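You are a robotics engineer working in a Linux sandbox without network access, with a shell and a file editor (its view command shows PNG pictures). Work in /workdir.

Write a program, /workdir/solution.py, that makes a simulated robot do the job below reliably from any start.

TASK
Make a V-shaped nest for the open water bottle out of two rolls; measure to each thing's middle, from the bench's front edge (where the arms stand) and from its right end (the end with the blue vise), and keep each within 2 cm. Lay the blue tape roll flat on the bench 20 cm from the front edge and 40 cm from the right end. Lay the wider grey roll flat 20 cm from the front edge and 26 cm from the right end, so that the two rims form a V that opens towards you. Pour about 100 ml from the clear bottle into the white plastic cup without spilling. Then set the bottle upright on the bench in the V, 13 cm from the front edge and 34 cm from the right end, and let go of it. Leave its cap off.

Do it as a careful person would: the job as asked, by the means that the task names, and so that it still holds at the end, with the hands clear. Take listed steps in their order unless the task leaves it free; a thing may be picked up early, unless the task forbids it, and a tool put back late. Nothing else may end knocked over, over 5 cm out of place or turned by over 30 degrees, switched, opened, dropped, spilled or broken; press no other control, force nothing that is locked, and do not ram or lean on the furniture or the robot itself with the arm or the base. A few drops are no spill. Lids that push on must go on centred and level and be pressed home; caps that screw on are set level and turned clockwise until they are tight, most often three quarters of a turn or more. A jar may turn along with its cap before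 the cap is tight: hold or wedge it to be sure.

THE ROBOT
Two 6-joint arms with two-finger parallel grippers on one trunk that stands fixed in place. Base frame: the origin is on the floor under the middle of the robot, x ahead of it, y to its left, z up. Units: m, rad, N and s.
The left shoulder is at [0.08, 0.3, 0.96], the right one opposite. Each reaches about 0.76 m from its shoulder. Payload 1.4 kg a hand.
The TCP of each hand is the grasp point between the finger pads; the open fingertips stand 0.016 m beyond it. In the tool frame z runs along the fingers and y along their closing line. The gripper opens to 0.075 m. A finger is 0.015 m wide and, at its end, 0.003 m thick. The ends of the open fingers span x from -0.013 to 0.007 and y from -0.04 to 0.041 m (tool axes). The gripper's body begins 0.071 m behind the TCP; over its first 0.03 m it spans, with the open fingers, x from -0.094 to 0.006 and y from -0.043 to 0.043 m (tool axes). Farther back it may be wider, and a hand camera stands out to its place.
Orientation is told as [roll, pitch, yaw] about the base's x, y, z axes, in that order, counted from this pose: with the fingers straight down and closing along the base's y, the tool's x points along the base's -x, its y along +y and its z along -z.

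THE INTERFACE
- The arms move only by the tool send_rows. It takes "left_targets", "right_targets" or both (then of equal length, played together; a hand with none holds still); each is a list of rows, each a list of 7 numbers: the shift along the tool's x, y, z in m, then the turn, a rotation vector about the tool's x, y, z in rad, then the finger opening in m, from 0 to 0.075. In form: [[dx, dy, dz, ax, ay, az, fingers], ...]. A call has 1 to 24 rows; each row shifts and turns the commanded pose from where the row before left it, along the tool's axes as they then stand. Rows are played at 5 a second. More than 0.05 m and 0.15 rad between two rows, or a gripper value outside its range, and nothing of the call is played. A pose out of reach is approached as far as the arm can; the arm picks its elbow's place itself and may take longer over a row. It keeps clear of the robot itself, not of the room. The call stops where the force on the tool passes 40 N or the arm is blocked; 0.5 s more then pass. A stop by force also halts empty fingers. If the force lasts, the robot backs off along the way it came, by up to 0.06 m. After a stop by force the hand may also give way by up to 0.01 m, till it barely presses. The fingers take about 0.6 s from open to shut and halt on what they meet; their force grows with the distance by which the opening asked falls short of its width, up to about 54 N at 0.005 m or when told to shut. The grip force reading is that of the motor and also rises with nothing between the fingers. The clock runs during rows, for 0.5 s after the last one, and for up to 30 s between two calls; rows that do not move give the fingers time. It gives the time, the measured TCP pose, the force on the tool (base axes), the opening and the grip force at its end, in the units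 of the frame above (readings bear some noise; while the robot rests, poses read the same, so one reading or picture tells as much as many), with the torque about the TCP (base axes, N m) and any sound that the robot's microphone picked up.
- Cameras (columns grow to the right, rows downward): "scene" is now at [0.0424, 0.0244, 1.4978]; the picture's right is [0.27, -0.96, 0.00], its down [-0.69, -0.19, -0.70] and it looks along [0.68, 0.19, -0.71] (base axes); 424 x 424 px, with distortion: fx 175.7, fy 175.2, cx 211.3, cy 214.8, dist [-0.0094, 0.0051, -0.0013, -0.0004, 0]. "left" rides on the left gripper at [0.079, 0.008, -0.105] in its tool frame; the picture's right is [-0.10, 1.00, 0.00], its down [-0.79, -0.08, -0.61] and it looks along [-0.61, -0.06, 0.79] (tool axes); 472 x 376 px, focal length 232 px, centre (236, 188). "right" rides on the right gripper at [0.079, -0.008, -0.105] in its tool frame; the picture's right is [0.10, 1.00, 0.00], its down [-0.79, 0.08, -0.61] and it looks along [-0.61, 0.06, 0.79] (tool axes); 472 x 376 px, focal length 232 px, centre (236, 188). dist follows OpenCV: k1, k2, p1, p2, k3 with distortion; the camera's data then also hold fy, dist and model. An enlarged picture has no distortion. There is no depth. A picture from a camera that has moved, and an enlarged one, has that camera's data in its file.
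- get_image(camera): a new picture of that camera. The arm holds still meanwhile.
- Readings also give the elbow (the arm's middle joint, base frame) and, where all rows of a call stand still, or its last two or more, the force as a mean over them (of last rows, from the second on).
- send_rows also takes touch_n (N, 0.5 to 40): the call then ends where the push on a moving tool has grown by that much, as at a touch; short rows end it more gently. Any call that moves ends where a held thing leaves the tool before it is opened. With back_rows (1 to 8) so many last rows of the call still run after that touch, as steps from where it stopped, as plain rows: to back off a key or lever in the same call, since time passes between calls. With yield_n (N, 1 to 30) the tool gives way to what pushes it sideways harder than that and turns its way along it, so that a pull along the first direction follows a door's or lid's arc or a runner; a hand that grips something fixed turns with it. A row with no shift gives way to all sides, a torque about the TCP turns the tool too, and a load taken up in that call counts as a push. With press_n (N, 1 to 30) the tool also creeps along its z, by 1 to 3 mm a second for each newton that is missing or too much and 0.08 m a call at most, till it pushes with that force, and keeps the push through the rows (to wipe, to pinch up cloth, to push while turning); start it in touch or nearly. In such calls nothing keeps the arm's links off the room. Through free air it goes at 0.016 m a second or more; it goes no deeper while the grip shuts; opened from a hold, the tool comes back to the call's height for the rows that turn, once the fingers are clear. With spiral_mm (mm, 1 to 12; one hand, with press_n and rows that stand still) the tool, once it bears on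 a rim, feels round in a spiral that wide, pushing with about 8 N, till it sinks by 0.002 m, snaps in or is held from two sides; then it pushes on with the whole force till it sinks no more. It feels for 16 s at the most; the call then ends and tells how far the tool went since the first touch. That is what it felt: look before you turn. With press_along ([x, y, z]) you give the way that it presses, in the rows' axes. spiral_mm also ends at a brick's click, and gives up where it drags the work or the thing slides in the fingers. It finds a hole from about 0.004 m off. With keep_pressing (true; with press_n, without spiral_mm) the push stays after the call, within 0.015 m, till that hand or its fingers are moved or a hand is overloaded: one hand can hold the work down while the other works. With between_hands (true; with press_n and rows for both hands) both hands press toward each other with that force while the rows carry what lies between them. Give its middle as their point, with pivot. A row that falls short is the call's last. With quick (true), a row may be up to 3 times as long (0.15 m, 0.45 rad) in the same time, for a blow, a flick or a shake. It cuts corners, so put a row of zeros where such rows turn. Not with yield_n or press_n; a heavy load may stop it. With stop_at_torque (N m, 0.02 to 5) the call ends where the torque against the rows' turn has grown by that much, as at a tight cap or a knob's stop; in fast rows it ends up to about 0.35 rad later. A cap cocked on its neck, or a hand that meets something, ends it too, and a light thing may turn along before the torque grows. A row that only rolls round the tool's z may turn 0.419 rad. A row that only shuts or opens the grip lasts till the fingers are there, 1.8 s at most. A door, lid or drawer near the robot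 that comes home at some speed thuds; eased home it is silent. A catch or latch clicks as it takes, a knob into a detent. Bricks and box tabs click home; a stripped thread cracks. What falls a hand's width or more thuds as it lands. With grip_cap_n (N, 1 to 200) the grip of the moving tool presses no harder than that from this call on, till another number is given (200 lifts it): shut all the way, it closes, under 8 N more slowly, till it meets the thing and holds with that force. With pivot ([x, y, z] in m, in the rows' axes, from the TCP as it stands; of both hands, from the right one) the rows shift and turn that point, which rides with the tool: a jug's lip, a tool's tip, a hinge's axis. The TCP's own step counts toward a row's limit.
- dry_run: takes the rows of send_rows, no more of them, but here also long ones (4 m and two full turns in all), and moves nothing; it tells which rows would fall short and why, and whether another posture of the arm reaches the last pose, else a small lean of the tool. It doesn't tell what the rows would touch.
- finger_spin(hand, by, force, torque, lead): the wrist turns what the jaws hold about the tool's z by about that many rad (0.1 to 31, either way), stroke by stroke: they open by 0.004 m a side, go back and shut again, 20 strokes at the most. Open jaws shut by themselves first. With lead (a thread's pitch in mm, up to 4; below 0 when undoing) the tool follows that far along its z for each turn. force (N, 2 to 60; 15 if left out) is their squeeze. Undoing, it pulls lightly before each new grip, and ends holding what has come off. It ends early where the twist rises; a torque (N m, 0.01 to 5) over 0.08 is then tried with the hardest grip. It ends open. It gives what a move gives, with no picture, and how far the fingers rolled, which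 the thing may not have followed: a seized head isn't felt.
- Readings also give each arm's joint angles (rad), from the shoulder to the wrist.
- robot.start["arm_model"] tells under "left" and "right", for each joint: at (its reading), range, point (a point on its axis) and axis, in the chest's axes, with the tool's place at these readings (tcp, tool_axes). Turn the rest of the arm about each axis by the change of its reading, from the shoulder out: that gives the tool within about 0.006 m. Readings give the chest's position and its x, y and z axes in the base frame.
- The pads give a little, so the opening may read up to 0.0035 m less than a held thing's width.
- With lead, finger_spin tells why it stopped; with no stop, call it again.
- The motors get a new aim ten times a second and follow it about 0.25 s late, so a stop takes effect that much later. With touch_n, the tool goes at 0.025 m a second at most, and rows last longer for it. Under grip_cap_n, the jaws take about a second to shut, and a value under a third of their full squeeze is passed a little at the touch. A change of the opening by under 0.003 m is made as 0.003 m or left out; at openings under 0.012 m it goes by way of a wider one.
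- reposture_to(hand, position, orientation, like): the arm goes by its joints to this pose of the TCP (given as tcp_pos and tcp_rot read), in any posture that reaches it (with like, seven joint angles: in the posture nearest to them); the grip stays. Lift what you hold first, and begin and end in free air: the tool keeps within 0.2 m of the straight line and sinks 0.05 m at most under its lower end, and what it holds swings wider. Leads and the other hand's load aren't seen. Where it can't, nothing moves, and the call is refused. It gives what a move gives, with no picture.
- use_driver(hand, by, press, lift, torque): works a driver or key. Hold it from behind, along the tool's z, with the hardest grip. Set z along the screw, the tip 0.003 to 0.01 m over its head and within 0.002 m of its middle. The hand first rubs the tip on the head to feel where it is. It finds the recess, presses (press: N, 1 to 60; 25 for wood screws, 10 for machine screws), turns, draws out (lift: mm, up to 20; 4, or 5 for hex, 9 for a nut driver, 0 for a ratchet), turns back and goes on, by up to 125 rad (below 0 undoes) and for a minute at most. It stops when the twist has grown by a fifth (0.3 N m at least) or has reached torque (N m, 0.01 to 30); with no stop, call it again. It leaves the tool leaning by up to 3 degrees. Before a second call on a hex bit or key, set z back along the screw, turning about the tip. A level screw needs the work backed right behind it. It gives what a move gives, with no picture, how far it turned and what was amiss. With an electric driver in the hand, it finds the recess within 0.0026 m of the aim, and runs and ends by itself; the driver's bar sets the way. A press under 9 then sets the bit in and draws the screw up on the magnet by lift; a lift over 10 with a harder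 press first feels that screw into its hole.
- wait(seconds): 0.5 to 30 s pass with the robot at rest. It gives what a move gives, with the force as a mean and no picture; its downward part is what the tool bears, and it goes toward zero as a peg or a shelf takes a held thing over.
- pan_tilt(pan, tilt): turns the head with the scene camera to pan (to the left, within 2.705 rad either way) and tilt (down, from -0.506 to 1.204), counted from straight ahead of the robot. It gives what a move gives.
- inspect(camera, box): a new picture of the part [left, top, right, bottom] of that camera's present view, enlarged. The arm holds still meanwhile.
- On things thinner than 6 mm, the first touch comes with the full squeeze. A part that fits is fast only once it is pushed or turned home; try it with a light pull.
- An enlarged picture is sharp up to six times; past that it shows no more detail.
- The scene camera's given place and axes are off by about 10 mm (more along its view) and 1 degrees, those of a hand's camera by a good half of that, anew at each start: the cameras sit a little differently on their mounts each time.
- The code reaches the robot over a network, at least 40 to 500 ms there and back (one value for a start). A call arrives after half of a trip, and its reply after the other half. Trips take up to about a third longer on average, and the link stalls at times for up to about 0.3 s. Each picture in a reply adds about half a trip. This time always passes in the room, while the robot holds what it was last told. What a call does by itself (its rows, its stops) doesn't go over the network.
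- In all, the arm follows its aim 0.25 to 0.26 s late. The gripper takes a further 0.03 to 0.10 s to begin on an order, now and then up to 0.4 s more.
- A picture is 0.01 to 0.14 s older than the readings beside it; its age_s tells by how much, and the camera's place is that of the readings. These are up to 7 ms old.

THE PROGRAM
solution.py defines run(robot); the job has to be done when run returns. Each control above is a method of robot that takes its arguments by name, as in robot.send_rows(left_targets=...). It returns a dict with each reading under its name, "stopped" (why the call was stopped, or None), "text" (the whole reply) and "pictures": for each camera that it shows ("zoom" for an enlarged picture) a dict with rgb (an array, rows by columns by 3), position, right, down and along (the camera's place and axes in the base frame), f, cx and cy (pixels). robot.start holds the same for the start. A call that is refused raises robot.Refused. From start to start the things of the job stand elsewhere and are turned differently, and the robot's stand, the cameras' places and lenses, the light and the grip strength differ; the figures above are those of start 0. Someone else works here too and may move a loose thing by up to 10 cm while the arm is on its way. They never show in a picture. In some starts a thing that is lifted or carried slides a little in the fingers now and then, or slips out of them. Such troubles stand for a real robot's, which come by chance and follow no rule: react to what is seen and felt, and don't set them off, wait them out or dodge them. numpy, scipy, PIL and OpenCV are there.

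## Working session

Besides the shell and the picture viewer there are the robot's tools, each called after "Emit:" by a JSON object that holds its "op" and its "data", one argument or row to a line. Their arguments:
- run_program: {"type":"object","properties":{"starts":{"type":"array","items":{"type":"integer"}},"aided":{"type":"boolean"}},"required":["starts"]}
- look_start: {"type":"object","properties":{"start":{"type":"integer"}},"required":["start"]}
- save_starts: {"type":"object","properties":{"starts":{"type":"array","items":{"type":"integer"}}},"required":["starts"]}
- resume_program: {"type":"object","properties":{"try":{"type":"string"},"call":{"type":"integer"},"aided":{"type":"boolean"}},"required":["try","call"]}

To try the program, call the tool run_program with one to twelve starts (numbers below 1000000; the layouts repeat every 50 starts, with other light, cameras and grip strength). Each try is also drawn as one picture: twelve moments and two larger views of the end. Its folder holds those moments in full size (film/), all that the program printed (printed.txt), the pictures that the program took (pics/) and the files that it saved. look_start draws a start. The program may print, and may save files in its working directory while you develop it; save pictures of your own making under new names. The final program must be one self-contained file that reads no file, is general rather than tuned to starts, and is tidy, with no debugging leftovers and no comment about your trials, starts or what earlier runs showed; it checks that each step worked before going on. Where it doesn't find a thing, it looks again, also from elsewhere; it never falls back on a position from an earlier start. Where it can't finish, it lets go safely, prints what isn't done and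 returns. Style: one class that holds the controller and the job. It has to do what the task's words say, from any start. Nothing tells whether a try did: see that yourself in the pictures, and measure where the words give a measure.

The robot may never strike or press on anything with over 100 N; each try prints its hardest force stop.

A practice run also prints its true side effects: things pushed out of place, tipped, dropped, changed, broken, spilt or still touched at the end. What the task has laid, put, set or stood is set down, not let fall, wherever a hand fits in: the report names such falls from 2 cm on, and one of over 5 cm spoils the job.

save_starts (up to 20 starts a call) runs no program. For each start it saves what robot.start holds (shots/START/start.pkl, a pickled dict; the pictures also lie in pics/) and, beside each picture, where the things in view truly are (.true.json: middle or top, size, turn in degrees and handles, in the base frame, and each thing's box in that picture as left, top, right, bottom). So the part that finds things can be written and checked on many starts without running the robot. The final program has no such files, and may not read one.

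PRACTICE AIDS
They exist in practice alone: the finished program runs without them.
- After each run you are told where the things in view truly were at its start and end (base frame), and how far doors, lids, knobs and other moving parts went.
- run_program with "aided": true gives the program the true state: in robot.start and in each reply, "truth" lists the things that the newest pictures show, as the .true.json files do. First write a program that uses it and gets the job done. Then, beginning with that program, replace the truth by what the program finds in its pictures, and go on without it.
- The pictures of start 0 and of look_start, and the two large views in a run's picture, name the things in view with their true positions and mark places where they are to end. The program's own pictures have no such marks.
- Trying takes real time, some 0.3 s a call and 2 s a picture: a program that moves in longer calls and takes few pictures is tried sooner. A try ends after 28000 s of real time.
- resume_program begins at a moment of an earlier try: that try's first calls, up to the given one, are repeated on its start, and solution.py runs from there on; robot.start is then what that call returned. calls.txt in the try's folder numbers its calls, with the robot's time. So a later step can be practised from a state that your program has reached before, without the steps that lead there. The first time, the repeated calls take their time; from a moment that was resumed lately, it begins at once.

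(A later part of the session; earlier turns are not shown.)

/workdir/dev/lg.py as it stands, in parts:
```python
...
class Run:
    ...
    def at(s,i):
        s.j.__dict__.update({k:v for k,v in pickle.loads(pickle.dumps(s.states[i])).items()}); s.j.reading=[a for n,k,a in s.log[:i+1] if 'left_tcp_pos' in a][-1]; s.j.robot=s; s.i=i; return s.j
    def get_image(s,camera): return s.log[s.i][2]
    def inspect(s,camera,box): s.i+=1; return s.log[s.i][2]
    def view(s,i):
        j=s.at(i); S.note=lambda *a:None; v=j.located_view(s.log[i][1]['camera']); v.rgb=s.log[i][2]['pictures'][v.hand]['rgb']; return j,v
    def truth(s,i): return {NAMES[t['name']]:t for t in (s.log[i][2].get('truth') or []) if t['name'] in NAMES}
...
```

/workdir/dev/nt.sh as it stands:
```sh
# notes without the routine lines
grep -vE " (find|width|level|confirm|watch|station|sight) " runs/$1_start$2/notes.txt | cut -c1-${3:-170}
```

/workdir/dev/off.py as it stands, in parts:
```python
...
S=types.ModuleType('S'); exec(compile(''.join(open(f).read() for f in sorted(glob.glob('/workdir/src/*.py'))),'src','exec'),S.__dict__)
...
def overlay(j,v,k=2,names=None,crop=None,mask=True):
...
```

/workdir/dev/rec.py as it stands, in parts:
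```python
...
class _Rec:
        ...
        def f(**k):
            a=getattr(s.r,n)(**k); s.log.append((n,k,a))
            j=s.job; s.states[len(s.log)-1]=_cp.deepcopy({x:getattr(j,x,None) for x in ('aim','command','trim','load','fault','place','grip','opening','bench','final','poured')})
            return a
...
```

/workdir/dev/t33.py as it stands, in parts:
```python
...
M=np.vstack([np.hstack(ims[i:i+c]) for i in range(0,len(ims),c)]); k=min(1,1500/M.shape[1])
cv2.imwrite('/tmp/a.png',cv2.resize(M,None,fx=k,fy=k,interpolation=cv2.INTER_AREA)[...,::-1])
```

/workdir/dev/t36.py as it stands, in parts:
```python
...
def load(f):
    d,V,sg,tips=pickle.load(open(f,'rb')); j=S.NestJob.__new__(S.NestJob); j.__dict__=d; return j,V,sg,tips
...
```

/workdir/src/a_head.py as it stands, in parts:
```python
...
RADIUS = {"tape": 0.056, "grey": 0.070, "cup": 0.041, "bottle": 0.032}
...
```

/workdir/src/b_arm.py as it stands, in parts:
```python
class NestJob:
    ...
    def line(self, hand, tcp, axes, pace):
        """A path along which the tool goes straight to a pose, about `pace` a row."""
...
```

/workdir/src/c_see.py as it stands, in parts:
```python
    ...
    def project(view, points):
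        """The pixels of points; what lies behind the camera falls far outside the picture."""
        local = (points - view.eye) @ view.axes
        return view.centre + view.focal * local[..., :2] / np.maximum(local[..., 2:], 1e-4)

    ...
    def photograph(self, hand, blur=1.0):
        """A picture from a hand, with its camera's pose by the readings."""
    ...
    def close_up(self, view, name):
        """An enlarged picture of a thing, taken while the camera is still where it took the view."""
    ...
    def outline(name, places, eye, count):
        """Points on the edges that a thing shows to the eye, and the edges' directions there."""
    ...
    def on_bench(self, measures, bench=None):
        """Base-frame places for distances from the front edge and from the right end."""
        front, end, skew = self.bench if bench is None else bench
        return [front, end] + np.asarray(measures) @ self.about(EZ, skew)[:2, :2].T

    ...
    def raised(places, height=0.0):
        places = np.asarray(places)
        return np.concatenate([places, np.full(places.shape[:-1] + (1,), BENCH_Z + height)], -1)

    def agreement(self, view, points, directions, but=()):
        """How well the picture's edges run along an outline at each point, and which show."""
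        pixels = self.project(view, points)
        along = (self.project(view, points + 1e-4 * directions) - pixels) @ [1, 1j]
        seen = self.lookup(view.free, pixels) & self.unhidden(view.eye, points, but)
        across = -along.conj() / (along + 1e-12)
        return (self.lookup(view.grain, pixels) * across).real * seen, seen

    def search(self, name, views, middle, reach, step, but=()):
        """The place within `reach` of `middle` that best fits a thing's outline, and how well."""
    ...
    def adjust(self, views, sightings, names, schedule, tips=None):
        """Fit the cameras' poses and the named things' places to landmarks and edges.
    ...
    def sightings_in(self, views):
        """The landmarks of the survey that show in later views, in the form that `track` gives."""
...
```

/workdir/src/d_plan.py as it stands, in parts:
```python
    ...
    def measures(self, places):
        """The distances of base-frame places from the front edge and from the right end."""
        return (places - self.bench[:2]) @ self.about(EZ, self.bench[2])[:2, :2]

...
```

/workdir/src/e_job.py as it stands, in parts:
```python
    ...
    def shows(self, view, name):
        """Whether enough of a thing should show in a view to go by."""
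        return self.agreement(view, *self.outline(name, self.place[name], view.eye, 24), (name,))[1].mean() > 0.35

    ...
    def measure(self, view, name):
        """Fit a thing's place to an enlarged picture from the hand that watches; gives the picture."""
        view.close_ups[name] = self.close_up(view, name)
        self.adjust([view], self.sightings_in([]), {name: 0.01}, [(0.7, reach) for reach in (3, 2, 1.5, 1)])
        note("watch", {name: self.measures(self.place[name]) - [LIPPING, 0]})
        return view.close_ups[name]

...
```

```bash
cd /workdir; cat > dev/t37.py <<'E'
from t36 import *
def one(f):
    j,V,sg,tips=load(f); s=int(f.split('start')[1][:-4]); T=truth(s%50); c=T.pop('corner')-[.004,0]; o=[]; t=time.time()
    for name in ('bottle','grey','tape','cup'):
        places=j.on_bench((0.2,0.44))+np.stack(np.meshgrid(np.arange(-.19,.19,.007),np.arange(-.42,.42,.007),indexing='ij'),-1)
        tot=w=0
        for v in V[2:]:
            fit,seen=j.agreement(v,*j.outline(name,places,v.eye,24),(name,)); tot=tot+fit.mean(-1); w=w+seen.mean(-1)
        sc=tot/np.maximum(w,.4*12); d=np.linalg.norm(places-j.on_bench(T[name]-c),axis=-1)
        for n,p in j.place.items(): sc*=np.linalg.norm(places-p,axis=-1)>S.RADIUS[n]+S.RADIUS[name]-.015
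        a=places[np.unravel_index((sc*(d<.025)).argmax(),sc.shape)]; b=places[np.unravel_index((sc*(d>.04)).argmax(),sc.shape)]
        a,sa=j.search(name,V[2:],a,.012,.002); j.place[name]=a
        o.append('%s %.2f/%.2f %.2f @%s'%(name[0],sc[d<.025].max(),sc[d>.04].max(),sa,(j.measures(b)*1e3).round().astype(int).tolist()))
    return '%d '%(s)+' | '.join(o)
if __name__=='__main__':
    from multiprocessing import Pool
    with Pool(2) as P:
        for l in P.imap(one,sorted(glob.glob('/tmp/sv_*.pkl'))): print(l,flush=True)
E
export OMP_NUM_THREADS=1 OPENBLAS_NUM_THREADS=1; python dev/t37.py
```

```text
100 b 0.67/0.27 0.69 @[311, 699] | g 0.79/0.51 0.79 @[199, 594] | t 0.84/0.35 0.88 @[283, 97] | c 0.58/0.22 0.62 @[311, 699]
101 b 0.67/0.22 0.69 @[311, 706] | g 0.72/0.55 0.72 @[185, 643] | t 0.78/0.42 0.81 @[164, 622] | c 0.56/0.25 0.56 @[318, 713]
102 b 0.63/0.24 0.67 @[199, 489] | g 0.76/0.49 0.78 @[192, 608] | t 0.77/0.42 0.79 @[171, 594] | c 0.59/0.23 0.61 @[318, 706]
103 b 0.59/0.20 0.66 @[171, 608] | g 0.80/0.59 0.82 @[192, 615] | t 0.76/0.46 0.81 @[171, 594] | c 0.55/0.23 0.60 @[318, 706]
104 b 0.69/0.27 0.72 @[304, 720] | g 0.71/0.57 0.72 @[199, 615] | t 0.89/0.37 0.90 @[269, 97] | c 0.60/0.32 0.64 @[318, 713]
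105 b 0.66/0.20 0.71 @[157, 601] | g 0.79/0.56 0.82 @[192, 608] | t 0.85/0.40 0.90 @[171, 594] | c 0.62/0.24 0.63 @[311, 713]
106 b 0.62/0.26 0.66 @[143, 622] | g 0.69/0.54 0.70 @[192, 615] | t 0.82/0.36 0.84 @[171, 594] | c 0.57/0.27 0.59 @[318, 706]
108 b 0.71/0.22 0.72 @[164, 615] | g 0.77/0.59 0.78 @[192, 615] | t 0.92/0.43 0.92 @[164, 601] | c 0.65/0.26 0.68 @[129, 811]
109 b 0.69/0.25 0.69 @[297, 706] | g 0.72/0.51 0.75 @[199, 622] | t 0.78/0.41 0.79 @[178, 587] | c 0.62/0.26 0.65 @[311, 699]
111 b 0.69/0.20 0.72 @[304, 706] | g 0.76/0.60 0.79 @[185, 559] | t 0.92/0.38 0.92 @[290, 104] | c 0.64/0.27 0.67 @[318, 720]
1 b 0.64/0.25 0.67 @[304, 706] | g 0.79/0.53 0.79 @[185, 643] | t 0.78/0.42 0.82 @[164, 622] | c 0.59/0.24 0.60 @[311, 706]
14 b 0.72/0.19 0.72 @[367, 832] | g 0.82/0.58 0.84 @[192, 615] | t 0.88/0.38 0.88 @[283, 104] | c 0.67/0.28 0.68 @[325, 720]
25 b 0.67/0.23 0.72 @[192, 636] | g 0.79/0.53 0.80 @[213, 643] | t 0.86/0.42 0.87 @[192, 629] | c 0.67/0.24 0.68 @[136, 825]
8 b 0.73/0.24 0.75 @[360, 825] | g 0.82/0.59 0.82 @[185, 615] | t 0.90/0.41 0.91 @[164, 601] | c 0.61/0.25 0.65 @[318, 713]
200 b 0.57/0.28 0.58 @[311, 699] | g 0.79/0.54 0.79 @[185, 608] | t 0.77/0.37 0.79 @[290, 97] | c 0.46/0.21 0.47 @[311, 713]
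202 b 0.58/0.23 0.65 @[199, 482] | g 0.70/0.47 0.74 @[192, 608] | t 0.80/0.44 0.82 @[171, 594] | c 0.61/0.26 0.64 @[318, 706]
208 b 0.70/0.21 0.72 @[108, 818] | g 0.73/0.56 0.74 @[185, 615] | t 0.89/0.42 0.90 @[164, 601] | c 0.60/0.28 0.62 @[318, 713]
209 b 0.54/0.25 0.63 @[290, 706] | g 0.65/0.51 0.69 @[192, 615] | t 0.71/0.44 0.74 @[178, 587] | c 0.57/0.24 0.58 @[311, 706]
211 b 0.60/0.21 0.64 @[206, 426] | g 0.80/0.60 0.81 @[178, 559] | t 0.87/0.36 0.87 @[150, 559] | c 0.56/0.25 0.58 @[311, 706]
225 b 0.73/0.22 0.73 @[192, 636] | g 0.78/0.52 0.78 @[213, 650] | t 0.85/0.37 0.86 @[192, 629] | c 0.63/0.23 0.65 @[325, 720]
230 b 0.65/0.22 0.65 @[367, 839] | g 0.79/0.58 0.80 @[213, 538] | t 0.83/0.39 0.83 @[185, 517] | c 0.52/0.25 0.55 @[129, 811]
240 b 0.62/0.22 0.65 @[115, 629] | g 0.80/0.55 0.81 @[192, 608] | t 0.83/0.40 0.85 @[171, 594] | c 0.59/0.25 0.63 @[136, 818]
```

```bash
cd /workdir; PYTHONPATH=dev:$PYTHONPATH python - <<'E'
from lg import *
R=Run('013:225'); print(R.truth(589)); 
for s in (202,211,225):
    R=Run('013:%d'%s); w={}; cur=None
    for l in R.notes:
        p=l.split()
        if p[1] in('MOVE','POUR'): cur=(p[0],p[2] if p[1]=='MOVE' else 'pour')
        if p[1]=='width': w.setdefault(cur,[]).append(float(p[2]))
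    print(s,[(k[1],round(v[0]*1e3,1),round(min(v)*1e3,1),round(max(v)*1e3,1)) for k,v in w.items()])
for s in (0,3,30,11,7,4,13):
    T=truth(s); c=T.pop('corner'); print(s,c,((T['cup']-c)*1e3).round(), np.linalg.norm(T['cup']-c-[.2,.4]).round(4))
E
```

```text
{'tape': {'name': "painter's tape roll", 'centre': [0.611, 0.049, 0.878], 'size': [0.112, 0.112, 0.036], 'yaw': -25.0, 'tilt': 0, 'foot_top_z': [0.86, 0.896]}, 'grey': {'name': 'edge banding roll', 'centre': [0.625, -0.094, 0.871], 'size': [0.14, 0.14, 0.022], 'yaw': -178.0, 'tilt': 0, 'foot_top_z': [0.86, 0.882]}, 'bottle': {'name': 'water bottle', 'centre': [0.542, -0.02, 0.966], 'size': [0.064, 0.064, 0.213], 'yaw': -21.0, 'tilt': 0, 'foot_top_z': [0.86, 1.073]}, 'cup': {'name': 'empty mixing cup', 'centre': [0.691, 0.101, 0.903], 'size': [0.084, 0.082, 0.085], 'yaw': 32.0, 'tilt': 0, 'foot_top_z': [0.86, 0.945]}}
202 [('bottle', 61.6, 61.6, 61.6), ('tape', 21.8, 21.6, 21.8), ('tape', 25.0, 25.0, 25.0), ('grey', 42.5, 42.5, 42.5), ('pour', 62.6, 62.3, 62.6)]
211 [('cup', 7.5, 6.1, 7.5), ('tape', 21.3, 21.3, 21.3), ('tape', 22.1, 21.8, 22.1), ('tape', 21.8, 21.6, 21.8), ('grey', 46.9, 46.9, 46.9), ('cup', 5.8, 5.6, 5.8), ('cup', 5.3, 5.1, 5.3), ('pour', 63.1, 62.7, 63.1)]
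225 [('cup', 6.5, 5.4, 6.5), ('bottle', 62.6, 62.2, 62.6), ('tape', 21.4, 21.4, 21.4), ('grey', 43.2, 43.2, 43.2), ('pour', 61.9, 61.9, 61.9)]
0 [ 0.422 -0.3  ] [222. 415.] 0.0266
3 [ 0.372 -0.35 ] [219. 400.] 0.019
30 [ 0.472 -0.35 ] [239. 391.] 0.04
11 [ 0.422 -0.4  ] [199. 434.] 0.034
7 [ 0.422 -0.4  ] [227. 425.] 0.0368
4 [ 0.472 -0.35 ] [215. 439.] 0.0418
13 [ 0.372 -0.35 ] [228. 433.] 0.0433
```

```bash
cd /workdir; sh dev/nt.sh 013 202 130 | grep -E "tilt|poured|MOVE|POUR|TROUBLE|places"
```

```text
23 places tape=[198.6,621.6] grey=[176.4,119.6] cup=[192.4,494.6] bottle=[59.4,607.9]
23 MOVE bottle left [36.0,80.0] 0 [59.4,607.9,166.0,730.0] 0.779
93 places tape=[199.2,621.8] grey=[176.8,119.1] cup=[193.0,494.1] bottle=[171.1,727.5]
93 MOVE tape left [-24.0,48.0] -0.045 [199.2,621.8,204.4,389.7] 2.068
165 places tape=[207.2,385.4] grey=[176.8,119.3] cup=[193.1,492.9] bottle=[171.2,727.6]
165 MOVE tape right [0.0,42.0] -0.045 [207.2,385.4,204.2,388.9] 0.00889
227 places tape=[198.4,390.5] grey=[176.7,119.1] cup=[192.7,492.8] bottle=[170.6,727.5]
227 MOVE grey right [-12.0,32.0] -0.048 [176.7,119.1,201.9,253.0] 0.375
291 places tape=[198.4,390.2] grey=[202.5,251.4] cup=[193.2,492.8] bottle=[170.9,727.2]
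291 POUR left [0.0,80.0] 1 True
330 tilt 60 [0.1, -0.0, -0.0, -0.2, -0.0, -0.3] [0.0] [0.3,0.4,1.2]
333 tilt 64 [-0.1, -0.0, 0.1, -0.1, -0.1, 0.0] [0.0] [-0.4,-0.6,-0.2]
336 tilt 68 [0.0, 0.1, 0.1, -0.3, 0.1, 0.0] [0.0] [-0.1,0.9,0.0]
339 tilt 72 [-0.1, 0.1, 0.2, -0.4, 0.4, 0.3] [0.0] [-1.0,0.5,-0.6]
342 tilt 74.5 [-0.0, 0.2, 0.3, -0.4, 0.1, -0.3] [0.0] [-1.0,0.4,-2.5]
345 tilt 77 [-0.0, 0.3, 0.1, -0.4, -0.1, 0.1] [21.0] [-0.2,-0.3,-2.2]
352 tilt 79.27 [-0.2, 0.1, -0.5, -0.2, 0.1, 0.4] [55.0, 68.0, 77.0] [1.4,-1.9,3.7]
359 tilt 80.06 [-0.1, -0.2, -0.6, -0.5, -0.1, 0.0] [71.0, 89.0, 87.0] [1.7,-1.8,7.6]
366 tilt 80.46 [-0.1, -0.2, -0.5, -0.6, 0.1, 0.1] [100.0, 102.0, 104.0] [1.5,-1.2,7.5]
374 poured 108.3
467 places tape=[198.7,390.5] grey=[202.4,251.4] cup=[193.1,493.0] bottle=[123.5,327.3]
```

```bash
cd /workdir; cat > dev/t38.py <<'E'
from lg import *
# the bottle in chosen pictures, resampled so that rows are heights on its axis (0.5 mm a pixel)
ims=[]
for a in sys.argv[1:]:
    r,s,I=a.split(':'); R=Run(r+':'+s)
    for i in map(int,I.split(',')):
        while R.log[i][0]!='get_image': i+=1
        j,v=R.view(i); j.place=R.at(min(i+14,len(R.log)-1)).place; p=j.search('bottle',[v],j.place['bottle'],.012,.002)[0]
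        d=v.eye[:2]-p; d/=np.linalg.norm(d); h=np.arange(.22,0,-.0004); ang=np.linspace(-1.5,1.5,150)
        a0=np.arctan2(d[1],d[0]); P=np.stack(np.broadcast_arrays(p[0]+.031*np.cos(a0+ang),p[1]+.031*np.sin(a0+ang),.86+h[:,None]),-1)
        im=cv2.remap(v.rgb,np.float32(j.project(v,P)),None,cv2.INTER_CUBIC)
        for z in range(0,220,10): y=int((.22-z/1e3)/.0004); cv2.line(im,(0,y),(6,y),(255,0,0)); z%20 or cv2.putText(im,str(z),(8,y+4),0,.35,(255,0,0))
        cv2.putText(im,'%s:%d'%(s,i),(40,14),0,.45,(255,255,0)); ims.append(im)
cv2.imwrite('/tmp/a.png',np.hstack(ims)[...,::-1])
E
PYTHONPATH=dev:$PYTHONPATH python - <<'E'
from lg import *
for s in (202,225):
    R=Run('013:%d'%s); print([(i,k['camera'][0]) for i,(n,k,a) in enumerate(R.log) if n=='get_image' and (i>len(R.log)-20 or (s==202 and 272<i<312) or (s==225 and 386<i<430))])
E
```

```text
[(282, 'l'), (285, 'r'), (288, 'l'), (291, 'r'), (294, 'r'), (297, 'r'), (298, 'l'), (300, 'l'), (303, 'l'), (306, 'l'), (308, 'l'), (458, 'l'), (461, 'r'), (464, 'l'), (467, 'r')]
[(393, 'l'), (396, 'r'), (399, 'l'), (402, 'r'), (405, 'l'), (408, 'r'), (415, 'r'), (416, 'l'), (420, 'l'), (425, 'l'), (428, 'l'), (578, 'l'), (581, 'r'), (584, 'l'), (587, 'r'), (590, 'l')]
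```

```bash
cd /workdir; python dev/t38.py 013:202:282,298,458,461,464 013:225:393,416,578,581,584
```

```text
(no output)
```

View /tmp/a.png

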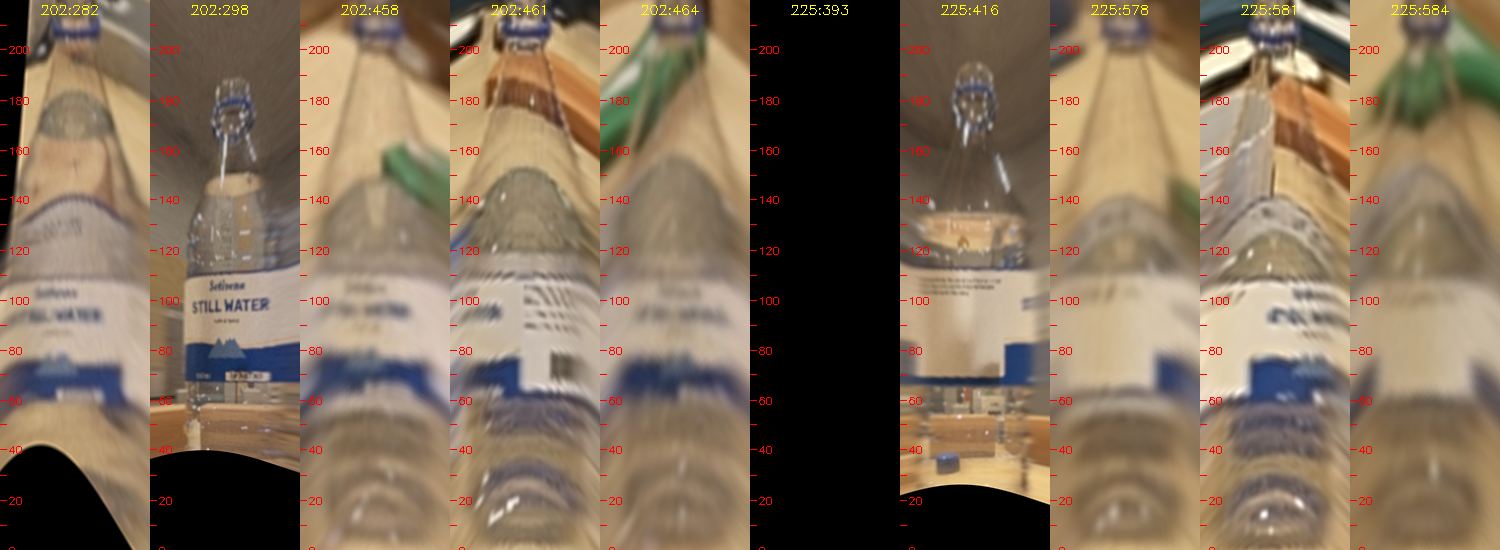

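```bash
cd /workdir; cat > dev/t39.py <<'E'
from lg import *
import re
# for each put-down: the watcher's error, and the true shift on letting go (mm)
for d in [d for p in sys.argv[1:] for d in sorted(glob.glob('/workdir/runs/%s*'%p))]:
    if not glob.glob(d+'/state.pkl'): continue
    R=Run(d); last=None; tries=0
    for l in R.notes:
        p=l.split(); i=int(p[0])
        if p[1]=='watch': w=(i,p[2].split('=')[0],np.array(eval(p[2].split('=')[1])))
        if p[1]=='miss': last=w; tries+=1; first=p[2] if tries==1 else first
        if p[1]=='TROUBLE': last=None; tries=0
        if p[1]=='places' and last:
            i0,name,seen=last; after=np.array(eval([x for x in p if x.startswith(name)][0].split('=')[1])); last=None
            t0=R.truth(i0).get(name); t1=[R.truth(k)[name] for k in range(i-12,i+1) if name in R.truth(k)][-1]
            sh=(np.array(t1['centre'][:2])-t0['centre'][:2])*1e3
            print(d[-3:],i0,name,R.states[i0]['grip'].hand[0],'tries',tries,'first',first,'watcher err',(seen-(after-sh)).round(1),'shift',sh.round(),'tilt',t0['tilt']); tries=0
E
python dev/t39.py 013
```

```text
200 61 bottle l tries 1 first [-0.2,3.2] watcher err [-2.1  1.1] shift [1. 0.] tilt 0
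200 129 cup l tries 2 first [-9.7,2.6] watcher err [-0.6  2.6] shift [ 1. -2.] tilt 4
200 199 tape l tries 2 first [4.5,1.0] watcher err [-2.1 -0.2] shift [0. 0.] tilt 1
200 270 grey r tries 2 first [-3.3,2.8] watcher err [-1.8  1.8] shift [0. 0.] tilt 0
202 75 bottle l tries 2 first [-7.4,-12.0] watcher err [0.  2.4] shift [0. 0.] tilt 0
202 147 tape l tries 1 first [-1.0,1.7] watcher err [-1.7  2.6] shift [0. 0.] tilt 0
202 209 tape r tries 2 first [-11.3,0.8] watcher err [ 3.2 -2.6] shift [0. 0.] tilt 0
202 273 grey r tries 2 first [-2.7,3.3] watcher err [-0.7  2. ] shift [0. 0.] tilt 0
202 449 bottle l tries 5 first [-11.4,1.0] watcher err [1.2 4.8] shift [1. 2.] tilt 1
209 67 bottle l tries 1 first [-5.8,-2.6] watcher err [ 1.1 -3.5] shift [ 1. -1.] tilt 1
211 84 cup l tries 2 first [-12.3,-7.1] watcher err [1.9 5.2] shift [3. 1.] tilt 4
211 152 tape l tries 2 first [-7.1,-1.2] watcher err [0.4 2.6] shift [0. 0.] tilt 0
211 236 tape r tries 4 first [-9.7,1.5] watcher err [-0.6 -4.8] shift [0. 0.] tilt 1
211 303 tape r tries 2 first [-8.9,3.1] watcher err [ 1.2 -4.4] shift [0. 0.] tilt 1
211 391 grey r tries 4 first [-6.4,-5.3] watcher err [1.2 2.3] shift [0. 0.] tilt 1
211 484 cup l tries 4 first [-13.7,-10.5] watcher err [-0.8 -1.2] shift [2. 0.] tilt 3
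211 579 cup l tries 5 first [-16.7,0.2] watcher err [-0.9 -0.1] shift [2. 1.] tilt 4
211 732 bottle l tries 3 first [-11.4,2.1] watcher err [-0.7  4.1] shift [0. 0.] tilt 0
225 139 cup l tries 4 first [-22.2,-6.2] watcher err [-3.6  8.8] shift [-1.  0.] tilt 5
225 229 bottle l tries 2 first [-5.2,-6.8] watcher err [-2.5 -1.1] shift [ 0. -3.] tilt 1
225 316 tape l tries 2 first [-0.5,5.2] watcher err [ 1.4 -3.7] shift [0. 0.] tilt 0
225 384 grey r tries 2 first [-7.0,-0.3] watcher err [-1.8  0.3] shift [0. 0.] tilt 0
225 569 bottle l tries 5 first [-9.9,1.1] watcher err [-0.4  2.9] shift [1. 1.] tilt 0
230 139 bottle r tries 1 first [-3.0,1.1] watcher err [-0.7 -2. ] shift [2. 2.] tilt 2
```

```bash
cd /workdir; cat > dev/t40.py <<'E'
from lg import *
S.note=lambda *a:None
# close-ups of put-downs, with the fitted outline (green) and the one at the place found later (red)
ims=[]
for a in sys.argv[2:]:
    r,s,i=a.split(':'); R=Run(r+':'+s); i=int(i); name=R.states[i]['grip'].name
    k=[int(l.split()[0]) for l in R.notes if l.split()[1]=='places' and int(l.split()[0])>i][0]; later=R.states[min(k+1,len(R.log)-1)]['place'][name] if k+1<len(R.log) else R.j.place[name]
    j=R.at(i-1); v=j.photograph(R.log[i-1][1]['camera']); v.leeway=0; j.place[name]=later.copy(); 
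    import copy
    j.adjust([v],j.sightings_in([]),{name:.01},[(.7,x) for x in (3,2,1.5,1)]); wide=j.place[name]-later
    j.place[name]=later.copy(); c=j.measure(v,name); im=R.log[i][2]['pictures']['zoom']['rgb'].copy()
    d=j.raised(later)-v.eye
    print(s,i,name,'wide',(wide*1e3).round(1),'close',((j.place[name]-later)*1e3).round(1),'ray',d.round(2),'sine %.2f'%(-d[2]/np.linalg.norm(d)))
    im=cv2.resize(im,None,fx=2,fy=2,interpolation=cv2.INTER_CUBIC)
    for pl,col in ((later,(255,0,0)),(j.place[name],(0,255,0))):
        for p in j.project(c,j.outline(name,pl,v.eye,48)[0]): cv2.circle(im,tuple(np.clip(p*2+.5,-999,9999).astype(int).tolist()),3,col,-1)
    ims.append(np.ascontiguousarray(im[::-1,::-1]))
c=int(sys.argv[1]); ims+=[ims[0]*0]*(-len(ims)%c)
M=np.vstack([np.hstack(ims[i:i+c]) for i in range(0,len(ims),c)]); k=min(1,1500/M.shape[1])
cv2.imwrite('/tmp/a.png',cv2.resize(M,None,fx=k,fy=k,interpolation=cv2.INTER_AREA)[...,::-1])
E
python dev/t40.py 3 013:211:236 013:211:152 013:225:316 013:225:139 013:202:449 013:202:209
```

```text
211 236 tape wide [ 0.  -0.6] close [ 0.2 -0.4] ray [ 0.14 -0.16 -0.16] sine 0.60
211 152 tape wide [0.7 2.2] close [0.4 2.6] ray [ 0.13  0.22 -0.16] sine 0.53
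225 316 tape wide [ 0.9 -0.1] close [ 1.6 -0.3] ray [ 0.33  0.07 -0.25] sine 0.59
225 139 cup wide [-0.3  0.3] close [-0.2  0.4] ray [ 0.18  0.21 -0.24] sine 0.66
202 449 bottle wide [-0.   1.2] close [-0.1  1.4] ray [ 0.11  0.2  -0.22] sine 0.70
202 209 tape wide [ 1.5 -1.3] close [ 1.7 -1.3] ray [ 0.26 -0.07 -0.18] sine 0.57
```

View /tmp/a.png

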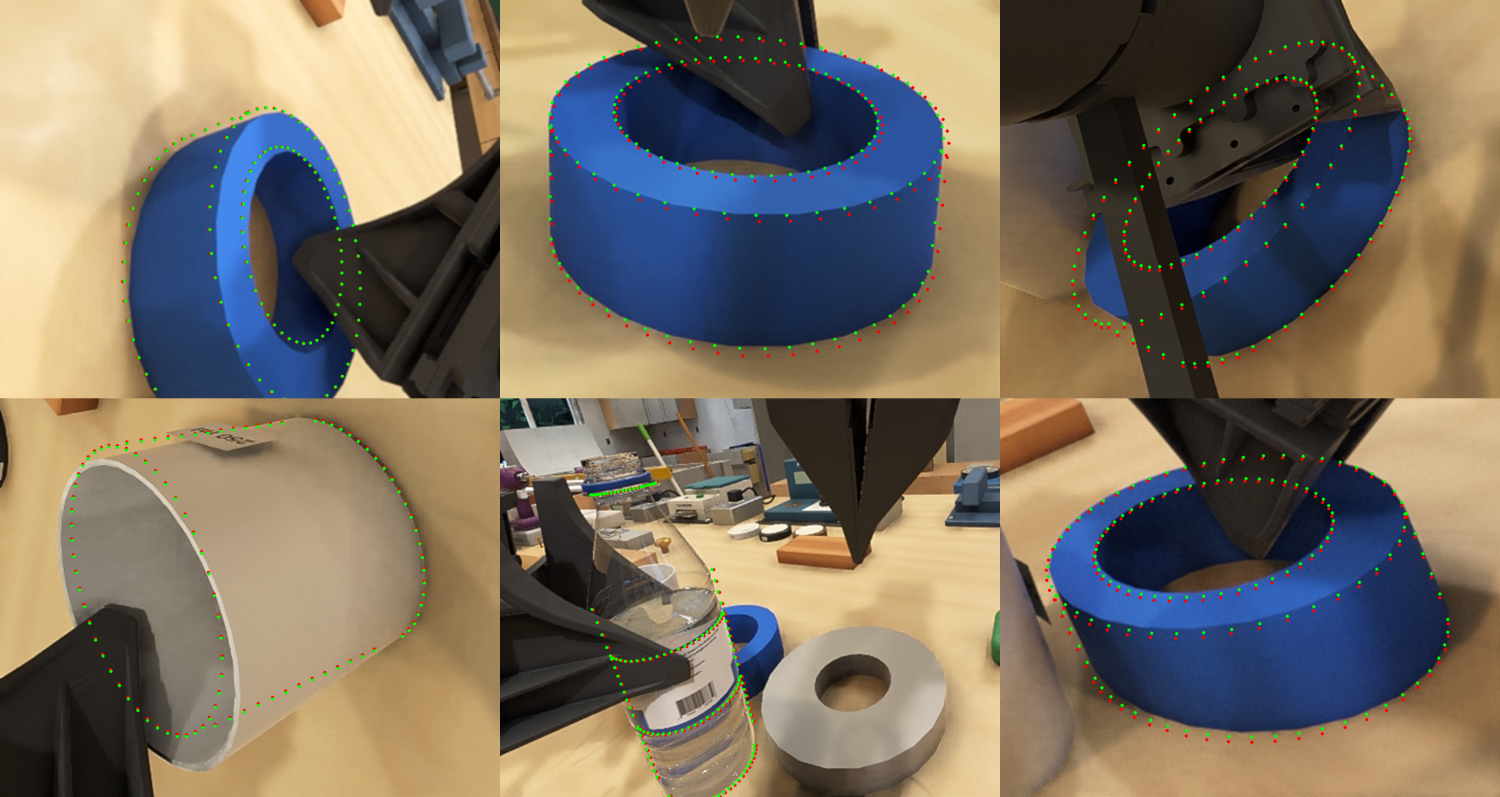

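```bash
cd /workdir; cat > dev/t41.py <<'E'
from lg import *
S.note=lambda *a:None
# watcher pictures with all outlines, camera by readings and stored fault
ims=[]
for a in sys.argv[2:]:
    r,s,I=a.split(':'); R=Run(r+':'+s)
    for i in map(int,I.split(',')):
        j=R.at(i); pl=dict(j.place); f=R.states[i+1]['fault']; j.fault=f; h=R.log[i][1]['camera']; v=j.photograph(h); v.rgb=R.log[i][2]['pictures'][h]['rgb']
        print(s,i,np.degrees(v.joints).round(2),len(j.sightings_in([v])[0]),v.eye.round(4))
        im=overlay(j,v,3,mask=False); ims.append(im)
c=int(sys.argv[1]); ims+=[ims[0]*0]*(-len(ims)%c)
M=np.vstack([np.hstack(ims[i:i+c]) for i in range(0,len(ims),c)]); k=min(1,2000/M.shape[1])
cv2.imwrite('/tmp/a.png',cv2.resize(M,None,fx=k,fy=k,interpolation=cv2.INTER_AREA)[...,::-1])
E
python dev/t41.py 2 013:211:173,235
```

```text
211 173 [ -4.69  44.19  68.68  14.84 -52.95 -53.27] 47 [0.492 0.158 1.022]
211 235 [ -4.89  44.53  68.82  14.93 -53.03 -53.27] 27 [0.491 0.156 1.019]
```

View /tmp/a.png

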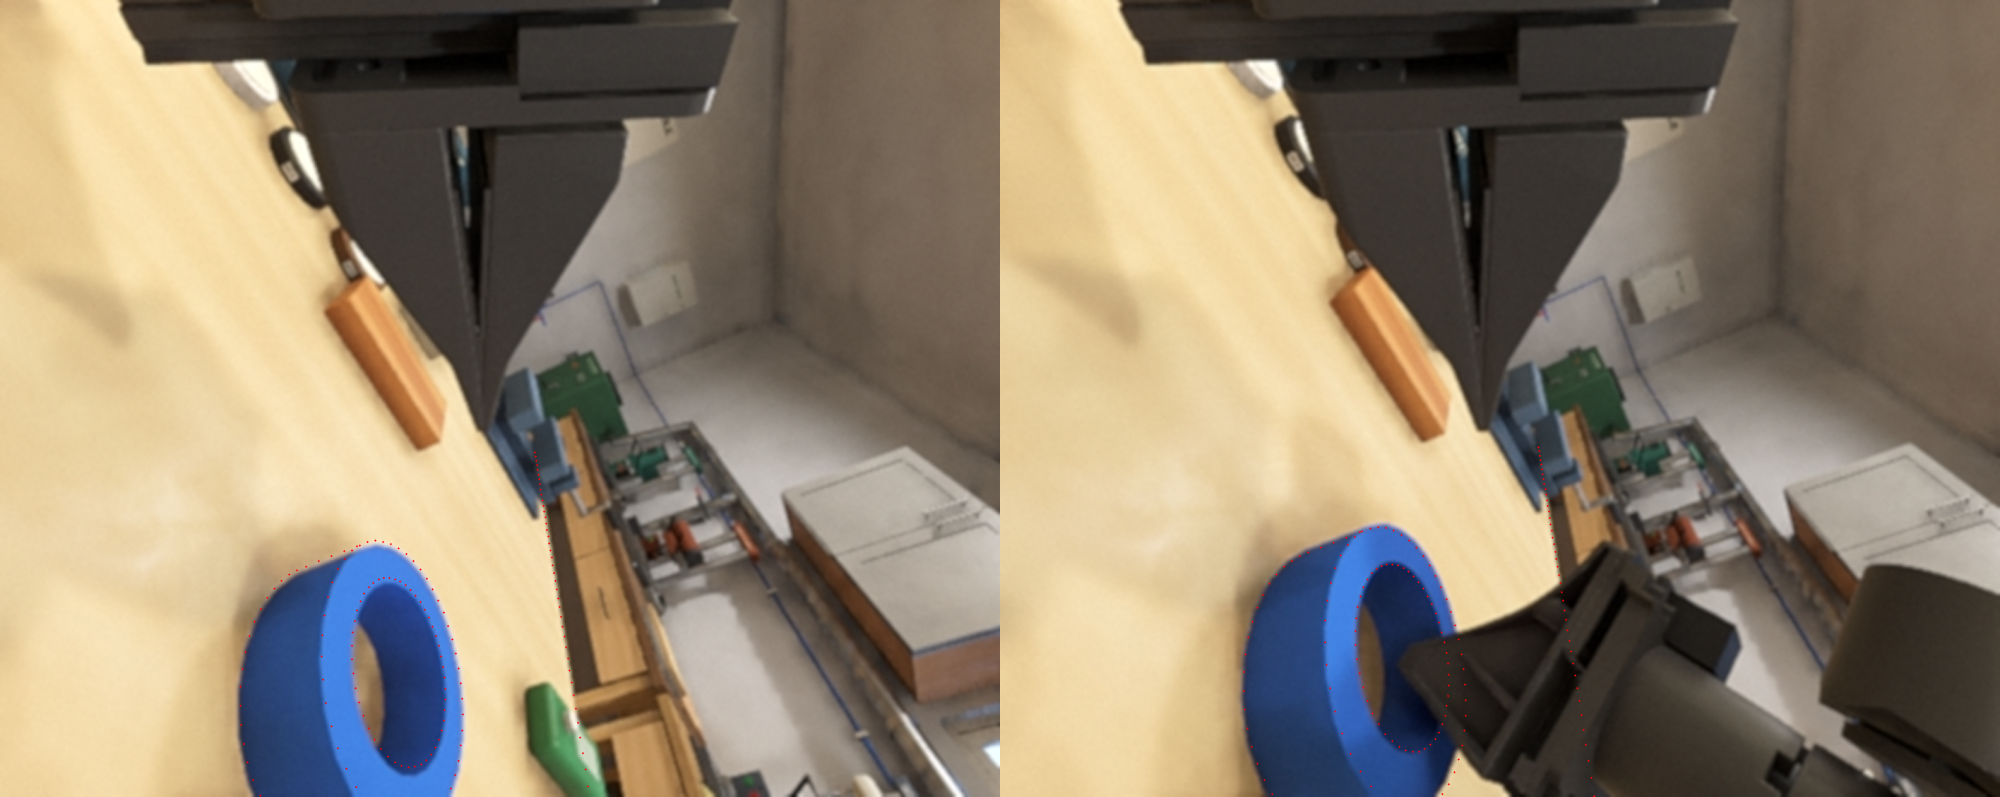

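```bash
cd /workdir; cat > dev/t42.py <<'E'
from lg import *
S.note=lambda *a:None
def cases(R):
    last=None
    for l in R.notes:
        p=l.split(); i=int(p[0])
        if p[1]=='watch': w=(i,p[2].split('=')[0])
        if p[1]=='miss': last=w
        if p[1]=='TROUBLE': last=None
        if p[1]=='places' and last:
            i0,name=last; last=None; after={x.split('=')[0]:R.j.on_bench(np.array(eval(x.split('=')[1]))/1e3+[.004,0]) for x in p[2:]}
            t0=R.truth(i0).get(name); t1=[R.truth(k)[name] for k in range(i-12,i+1) if name in R.truth(k)][-1]
            yield i0,name,after[name]-(np.array(t1['centre'][:2])-t0['centre'][:2])
def one(d):
    R=Run(d); out=[]
    for i,name,ref in cases(R):
        row=[]
        for lee,lm,things in ((0,0,0),(.002,1,0),(.005,1,0),(.002,1,1),(.005,1,1),(.01,1,1)):
            j=R.at(i-1); seen=R.states[i]['place'][name]; v=j.photograph(R.log[i-1][1]['camera']); v.leeway=lee; j.place[name]=seen.copy()
            names={n:.0005 for n in S.THINGS if n!=name and j.shows(v,n)} if things else {}
            v.close_ups[name]=j.close_up(v,name); sg=j.sightings_in([v] if lm else [])
            j.adjust([v],sg,{**names,name:.01},[(.7,x) for x in (4,3,2,1.5,1)]); row.append((j.place[name]-ref)*1e3)
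        out.append(row); print(d[-3:],i,name,len(sg[0]),len(names),' '.join('%5.1f,%5.1f|'%tuple(e) for e in row),flush=True)
    return out
if __name__=='__main__':
    from multiprocessing import Pool
    with Pool(2) as P: E=np.array(sum(P.map(one,[d for p in sys.argv[1:] for d in sorted(glob.glob('/workdir/runs/%s*'%p))]),[]))
    print(np.sqrt((E**2).sum(2).mean(0)),np.median(np.linalg.norm(E,axis=2),axis=0))
E
export OMP_NUM_THREADS=1 OPENBLAS_NUM_THREADS=1; python dev/t42.py 013
```

```text
202 75 bottle 24 2   0.7,  3.5|   0.1,  2.8|   0.3,  2.5|   0.3,  3.1|   0.2,  2.9|   0.2,  2.9|
200 61 bottle 9 2  -2.1,  1.4|  -2.9,  1.7|  -2.7,  1.8|  -2.3,  2.2|  -2.0,  2.2|  -1.8,  2.1|
202 147 tape 8 1  -2.6,  2.5|  -3.1,  3.1|  -3.7,  3.4|  -2.4,  1.7|  -2.6,  2.3|  -2.6,  2.6|
200 129 cup 17 2  -0.6,  2.6|   0.1,  0.2|  -0.7, -1.1|   0.1,  0.6|  -0.2, -0.5|  -0.4, -1.1|
202 209 tape 16 2   3.3, -2.6|   3.9, -2.4|   3.5, -2.2|   4.3, -3.0|   4.2, -2.9|   4.2, -2.7|
200 199 tape 25 1  -2.1, -0.3|  -1.4, -0.7|  -2.7,  0.0|  -1.2, -0.7|  -2.5, -0.7|  -3.2, -0.5|
202 273 grey 18 0  -0.8,  2.3|  -0.9,  2.8|  -1.7,  3.7|  -0.9,  2.8|  -1.7,  3.7|  -2.6,  3.9|
200 270 grey 28 1  -1.7,  1.8|  -1.5,  2.7|  -1.3,  3.4|  -1.7,  1.7|  -1.7,  1.5|  -1.7,  1.4|
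202 449 bottle 21 2   1.1,  4.6|   1.1,  3.5|   0.8,  3.3|   1.3,  3.8|   1.3,  3.9|   1.4,  4.0|
209 67 bottle 35 2   2.6, -1.7|   3.0, -0.7|   3.0, -0.8|   2.7, -0.4|   2.6, -0.4|   2.5, -0.3|
211 84 cup 48 2   1.8,  5.2|   3.6,  5.9|   3.6,  5.9|   3.5,  5.9|   3.5,  5.9|   3.5,  5.8|
225 139 cup 44 0  -4.3,  6.8|  -4.1,  5.1|  -4.0,  4.5|  -4.1,  5.1|  -4.0,  4.5|  -4.1,  4.1|
211 152 tape 10 2   0.4,  2.7|  -1.4,  3.3|  -1.4,  1.8|  -0.2,  2.0|   0.0,  1.7|   0.7,  1.7|
225 229 bottle 37 3   0.0,  0.9|   1.1, -1.7|   1.1, -1.6|   1.1, -1.3|   1.1, -1.1|   1.1, -1.1|
211 236 tape 27 0  -0.4, -4.5|  -1.7, -3.8|  -2.4, -2.7|  -1.7, -3.8|  -2.4, -2.7|  -2.5, -4.8|
225 316 tape 14 1   1.3, -3.8|   1.0, -4.0|   0.7, -4.5|   1.9, -2.9|   2.3, -2.0|   1.9, -1.5|
211 303 tape 31 0   1.1, -4.2|   0.6, -4.4|   0.5, -5.9|   0.6, -4.4|   0.5, -5.9|   1.0, -7.8|
225 384 grey 29 1  -1.8,  0.2|  -1.2,  0.8|  -1.6,  0.5|  -0.7,  0.5|  -0.8,  0.5|  -0.8,  0.5|
211 391 grey 37 0   1.2,  2.3|  -0.4,  1.2|  -0.7,  1.3|  -0.4,  1.2|  -0.7,  1.3|  -1.1,  1.4|
225 569 bottle 30 2  -0.3,  3.0|   0.3,  2.6|   0.6,  2.5|   0.2,  2.8|   0.3,  2.8|   0.4,  2.8|
211 484 cup 24 2  -0.7, -1.2|  -2.3,  0.6|  -2.4,  0.5|  -2.2, -0.1|  -2.2, -0.2|  -2.1, -0.2|
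230 139 bottle 32 3  -0.4, -2.0|  -0.5, -1.7|  -0.1, -1.4|  -0.8, -1.6|  -1.1, -1.4|  -1.1, -1.1|
211 579 cup 3 1  -1.1, -0.4|  -2.6, -1.5|  -2.4, -0.4|  -2.0, -0.4|  -1.6, -0.1|  -1.4,  0.0|
211 732 bottle 43 2  -0.5,  4.1|  -0.7,  3.2|  -0.5,  3.2|  -0.5,  3.5|  -0.3,  3.5|  -0.1,  3.5|
[3.581 3.557 3.632 3.392 3.459 3.72 ] [2.863 3.077 3.135 2.848 2.86  2.792]
```

```bash
cd /workdir; python - <<'E'
import cv2
im=cv2.imread('runs/013_start225/film.png'); print(im.shape)
h,w=im.shape[:2]; cv2.imwrite('/tmp/a.png',im[int(h*.55):])
E
ls runs/013_start225/film | tr '\n' ' '
```

```text
(1000, 1280, 3)
00_0s.png 01_36s.png 02_77s.png 03_117s.png 04_177s.png 05_246s.png 06_321s.png 07_443s.png 08_614s.png 09_760s.png 10_891s.png 11_1020s.png 
```

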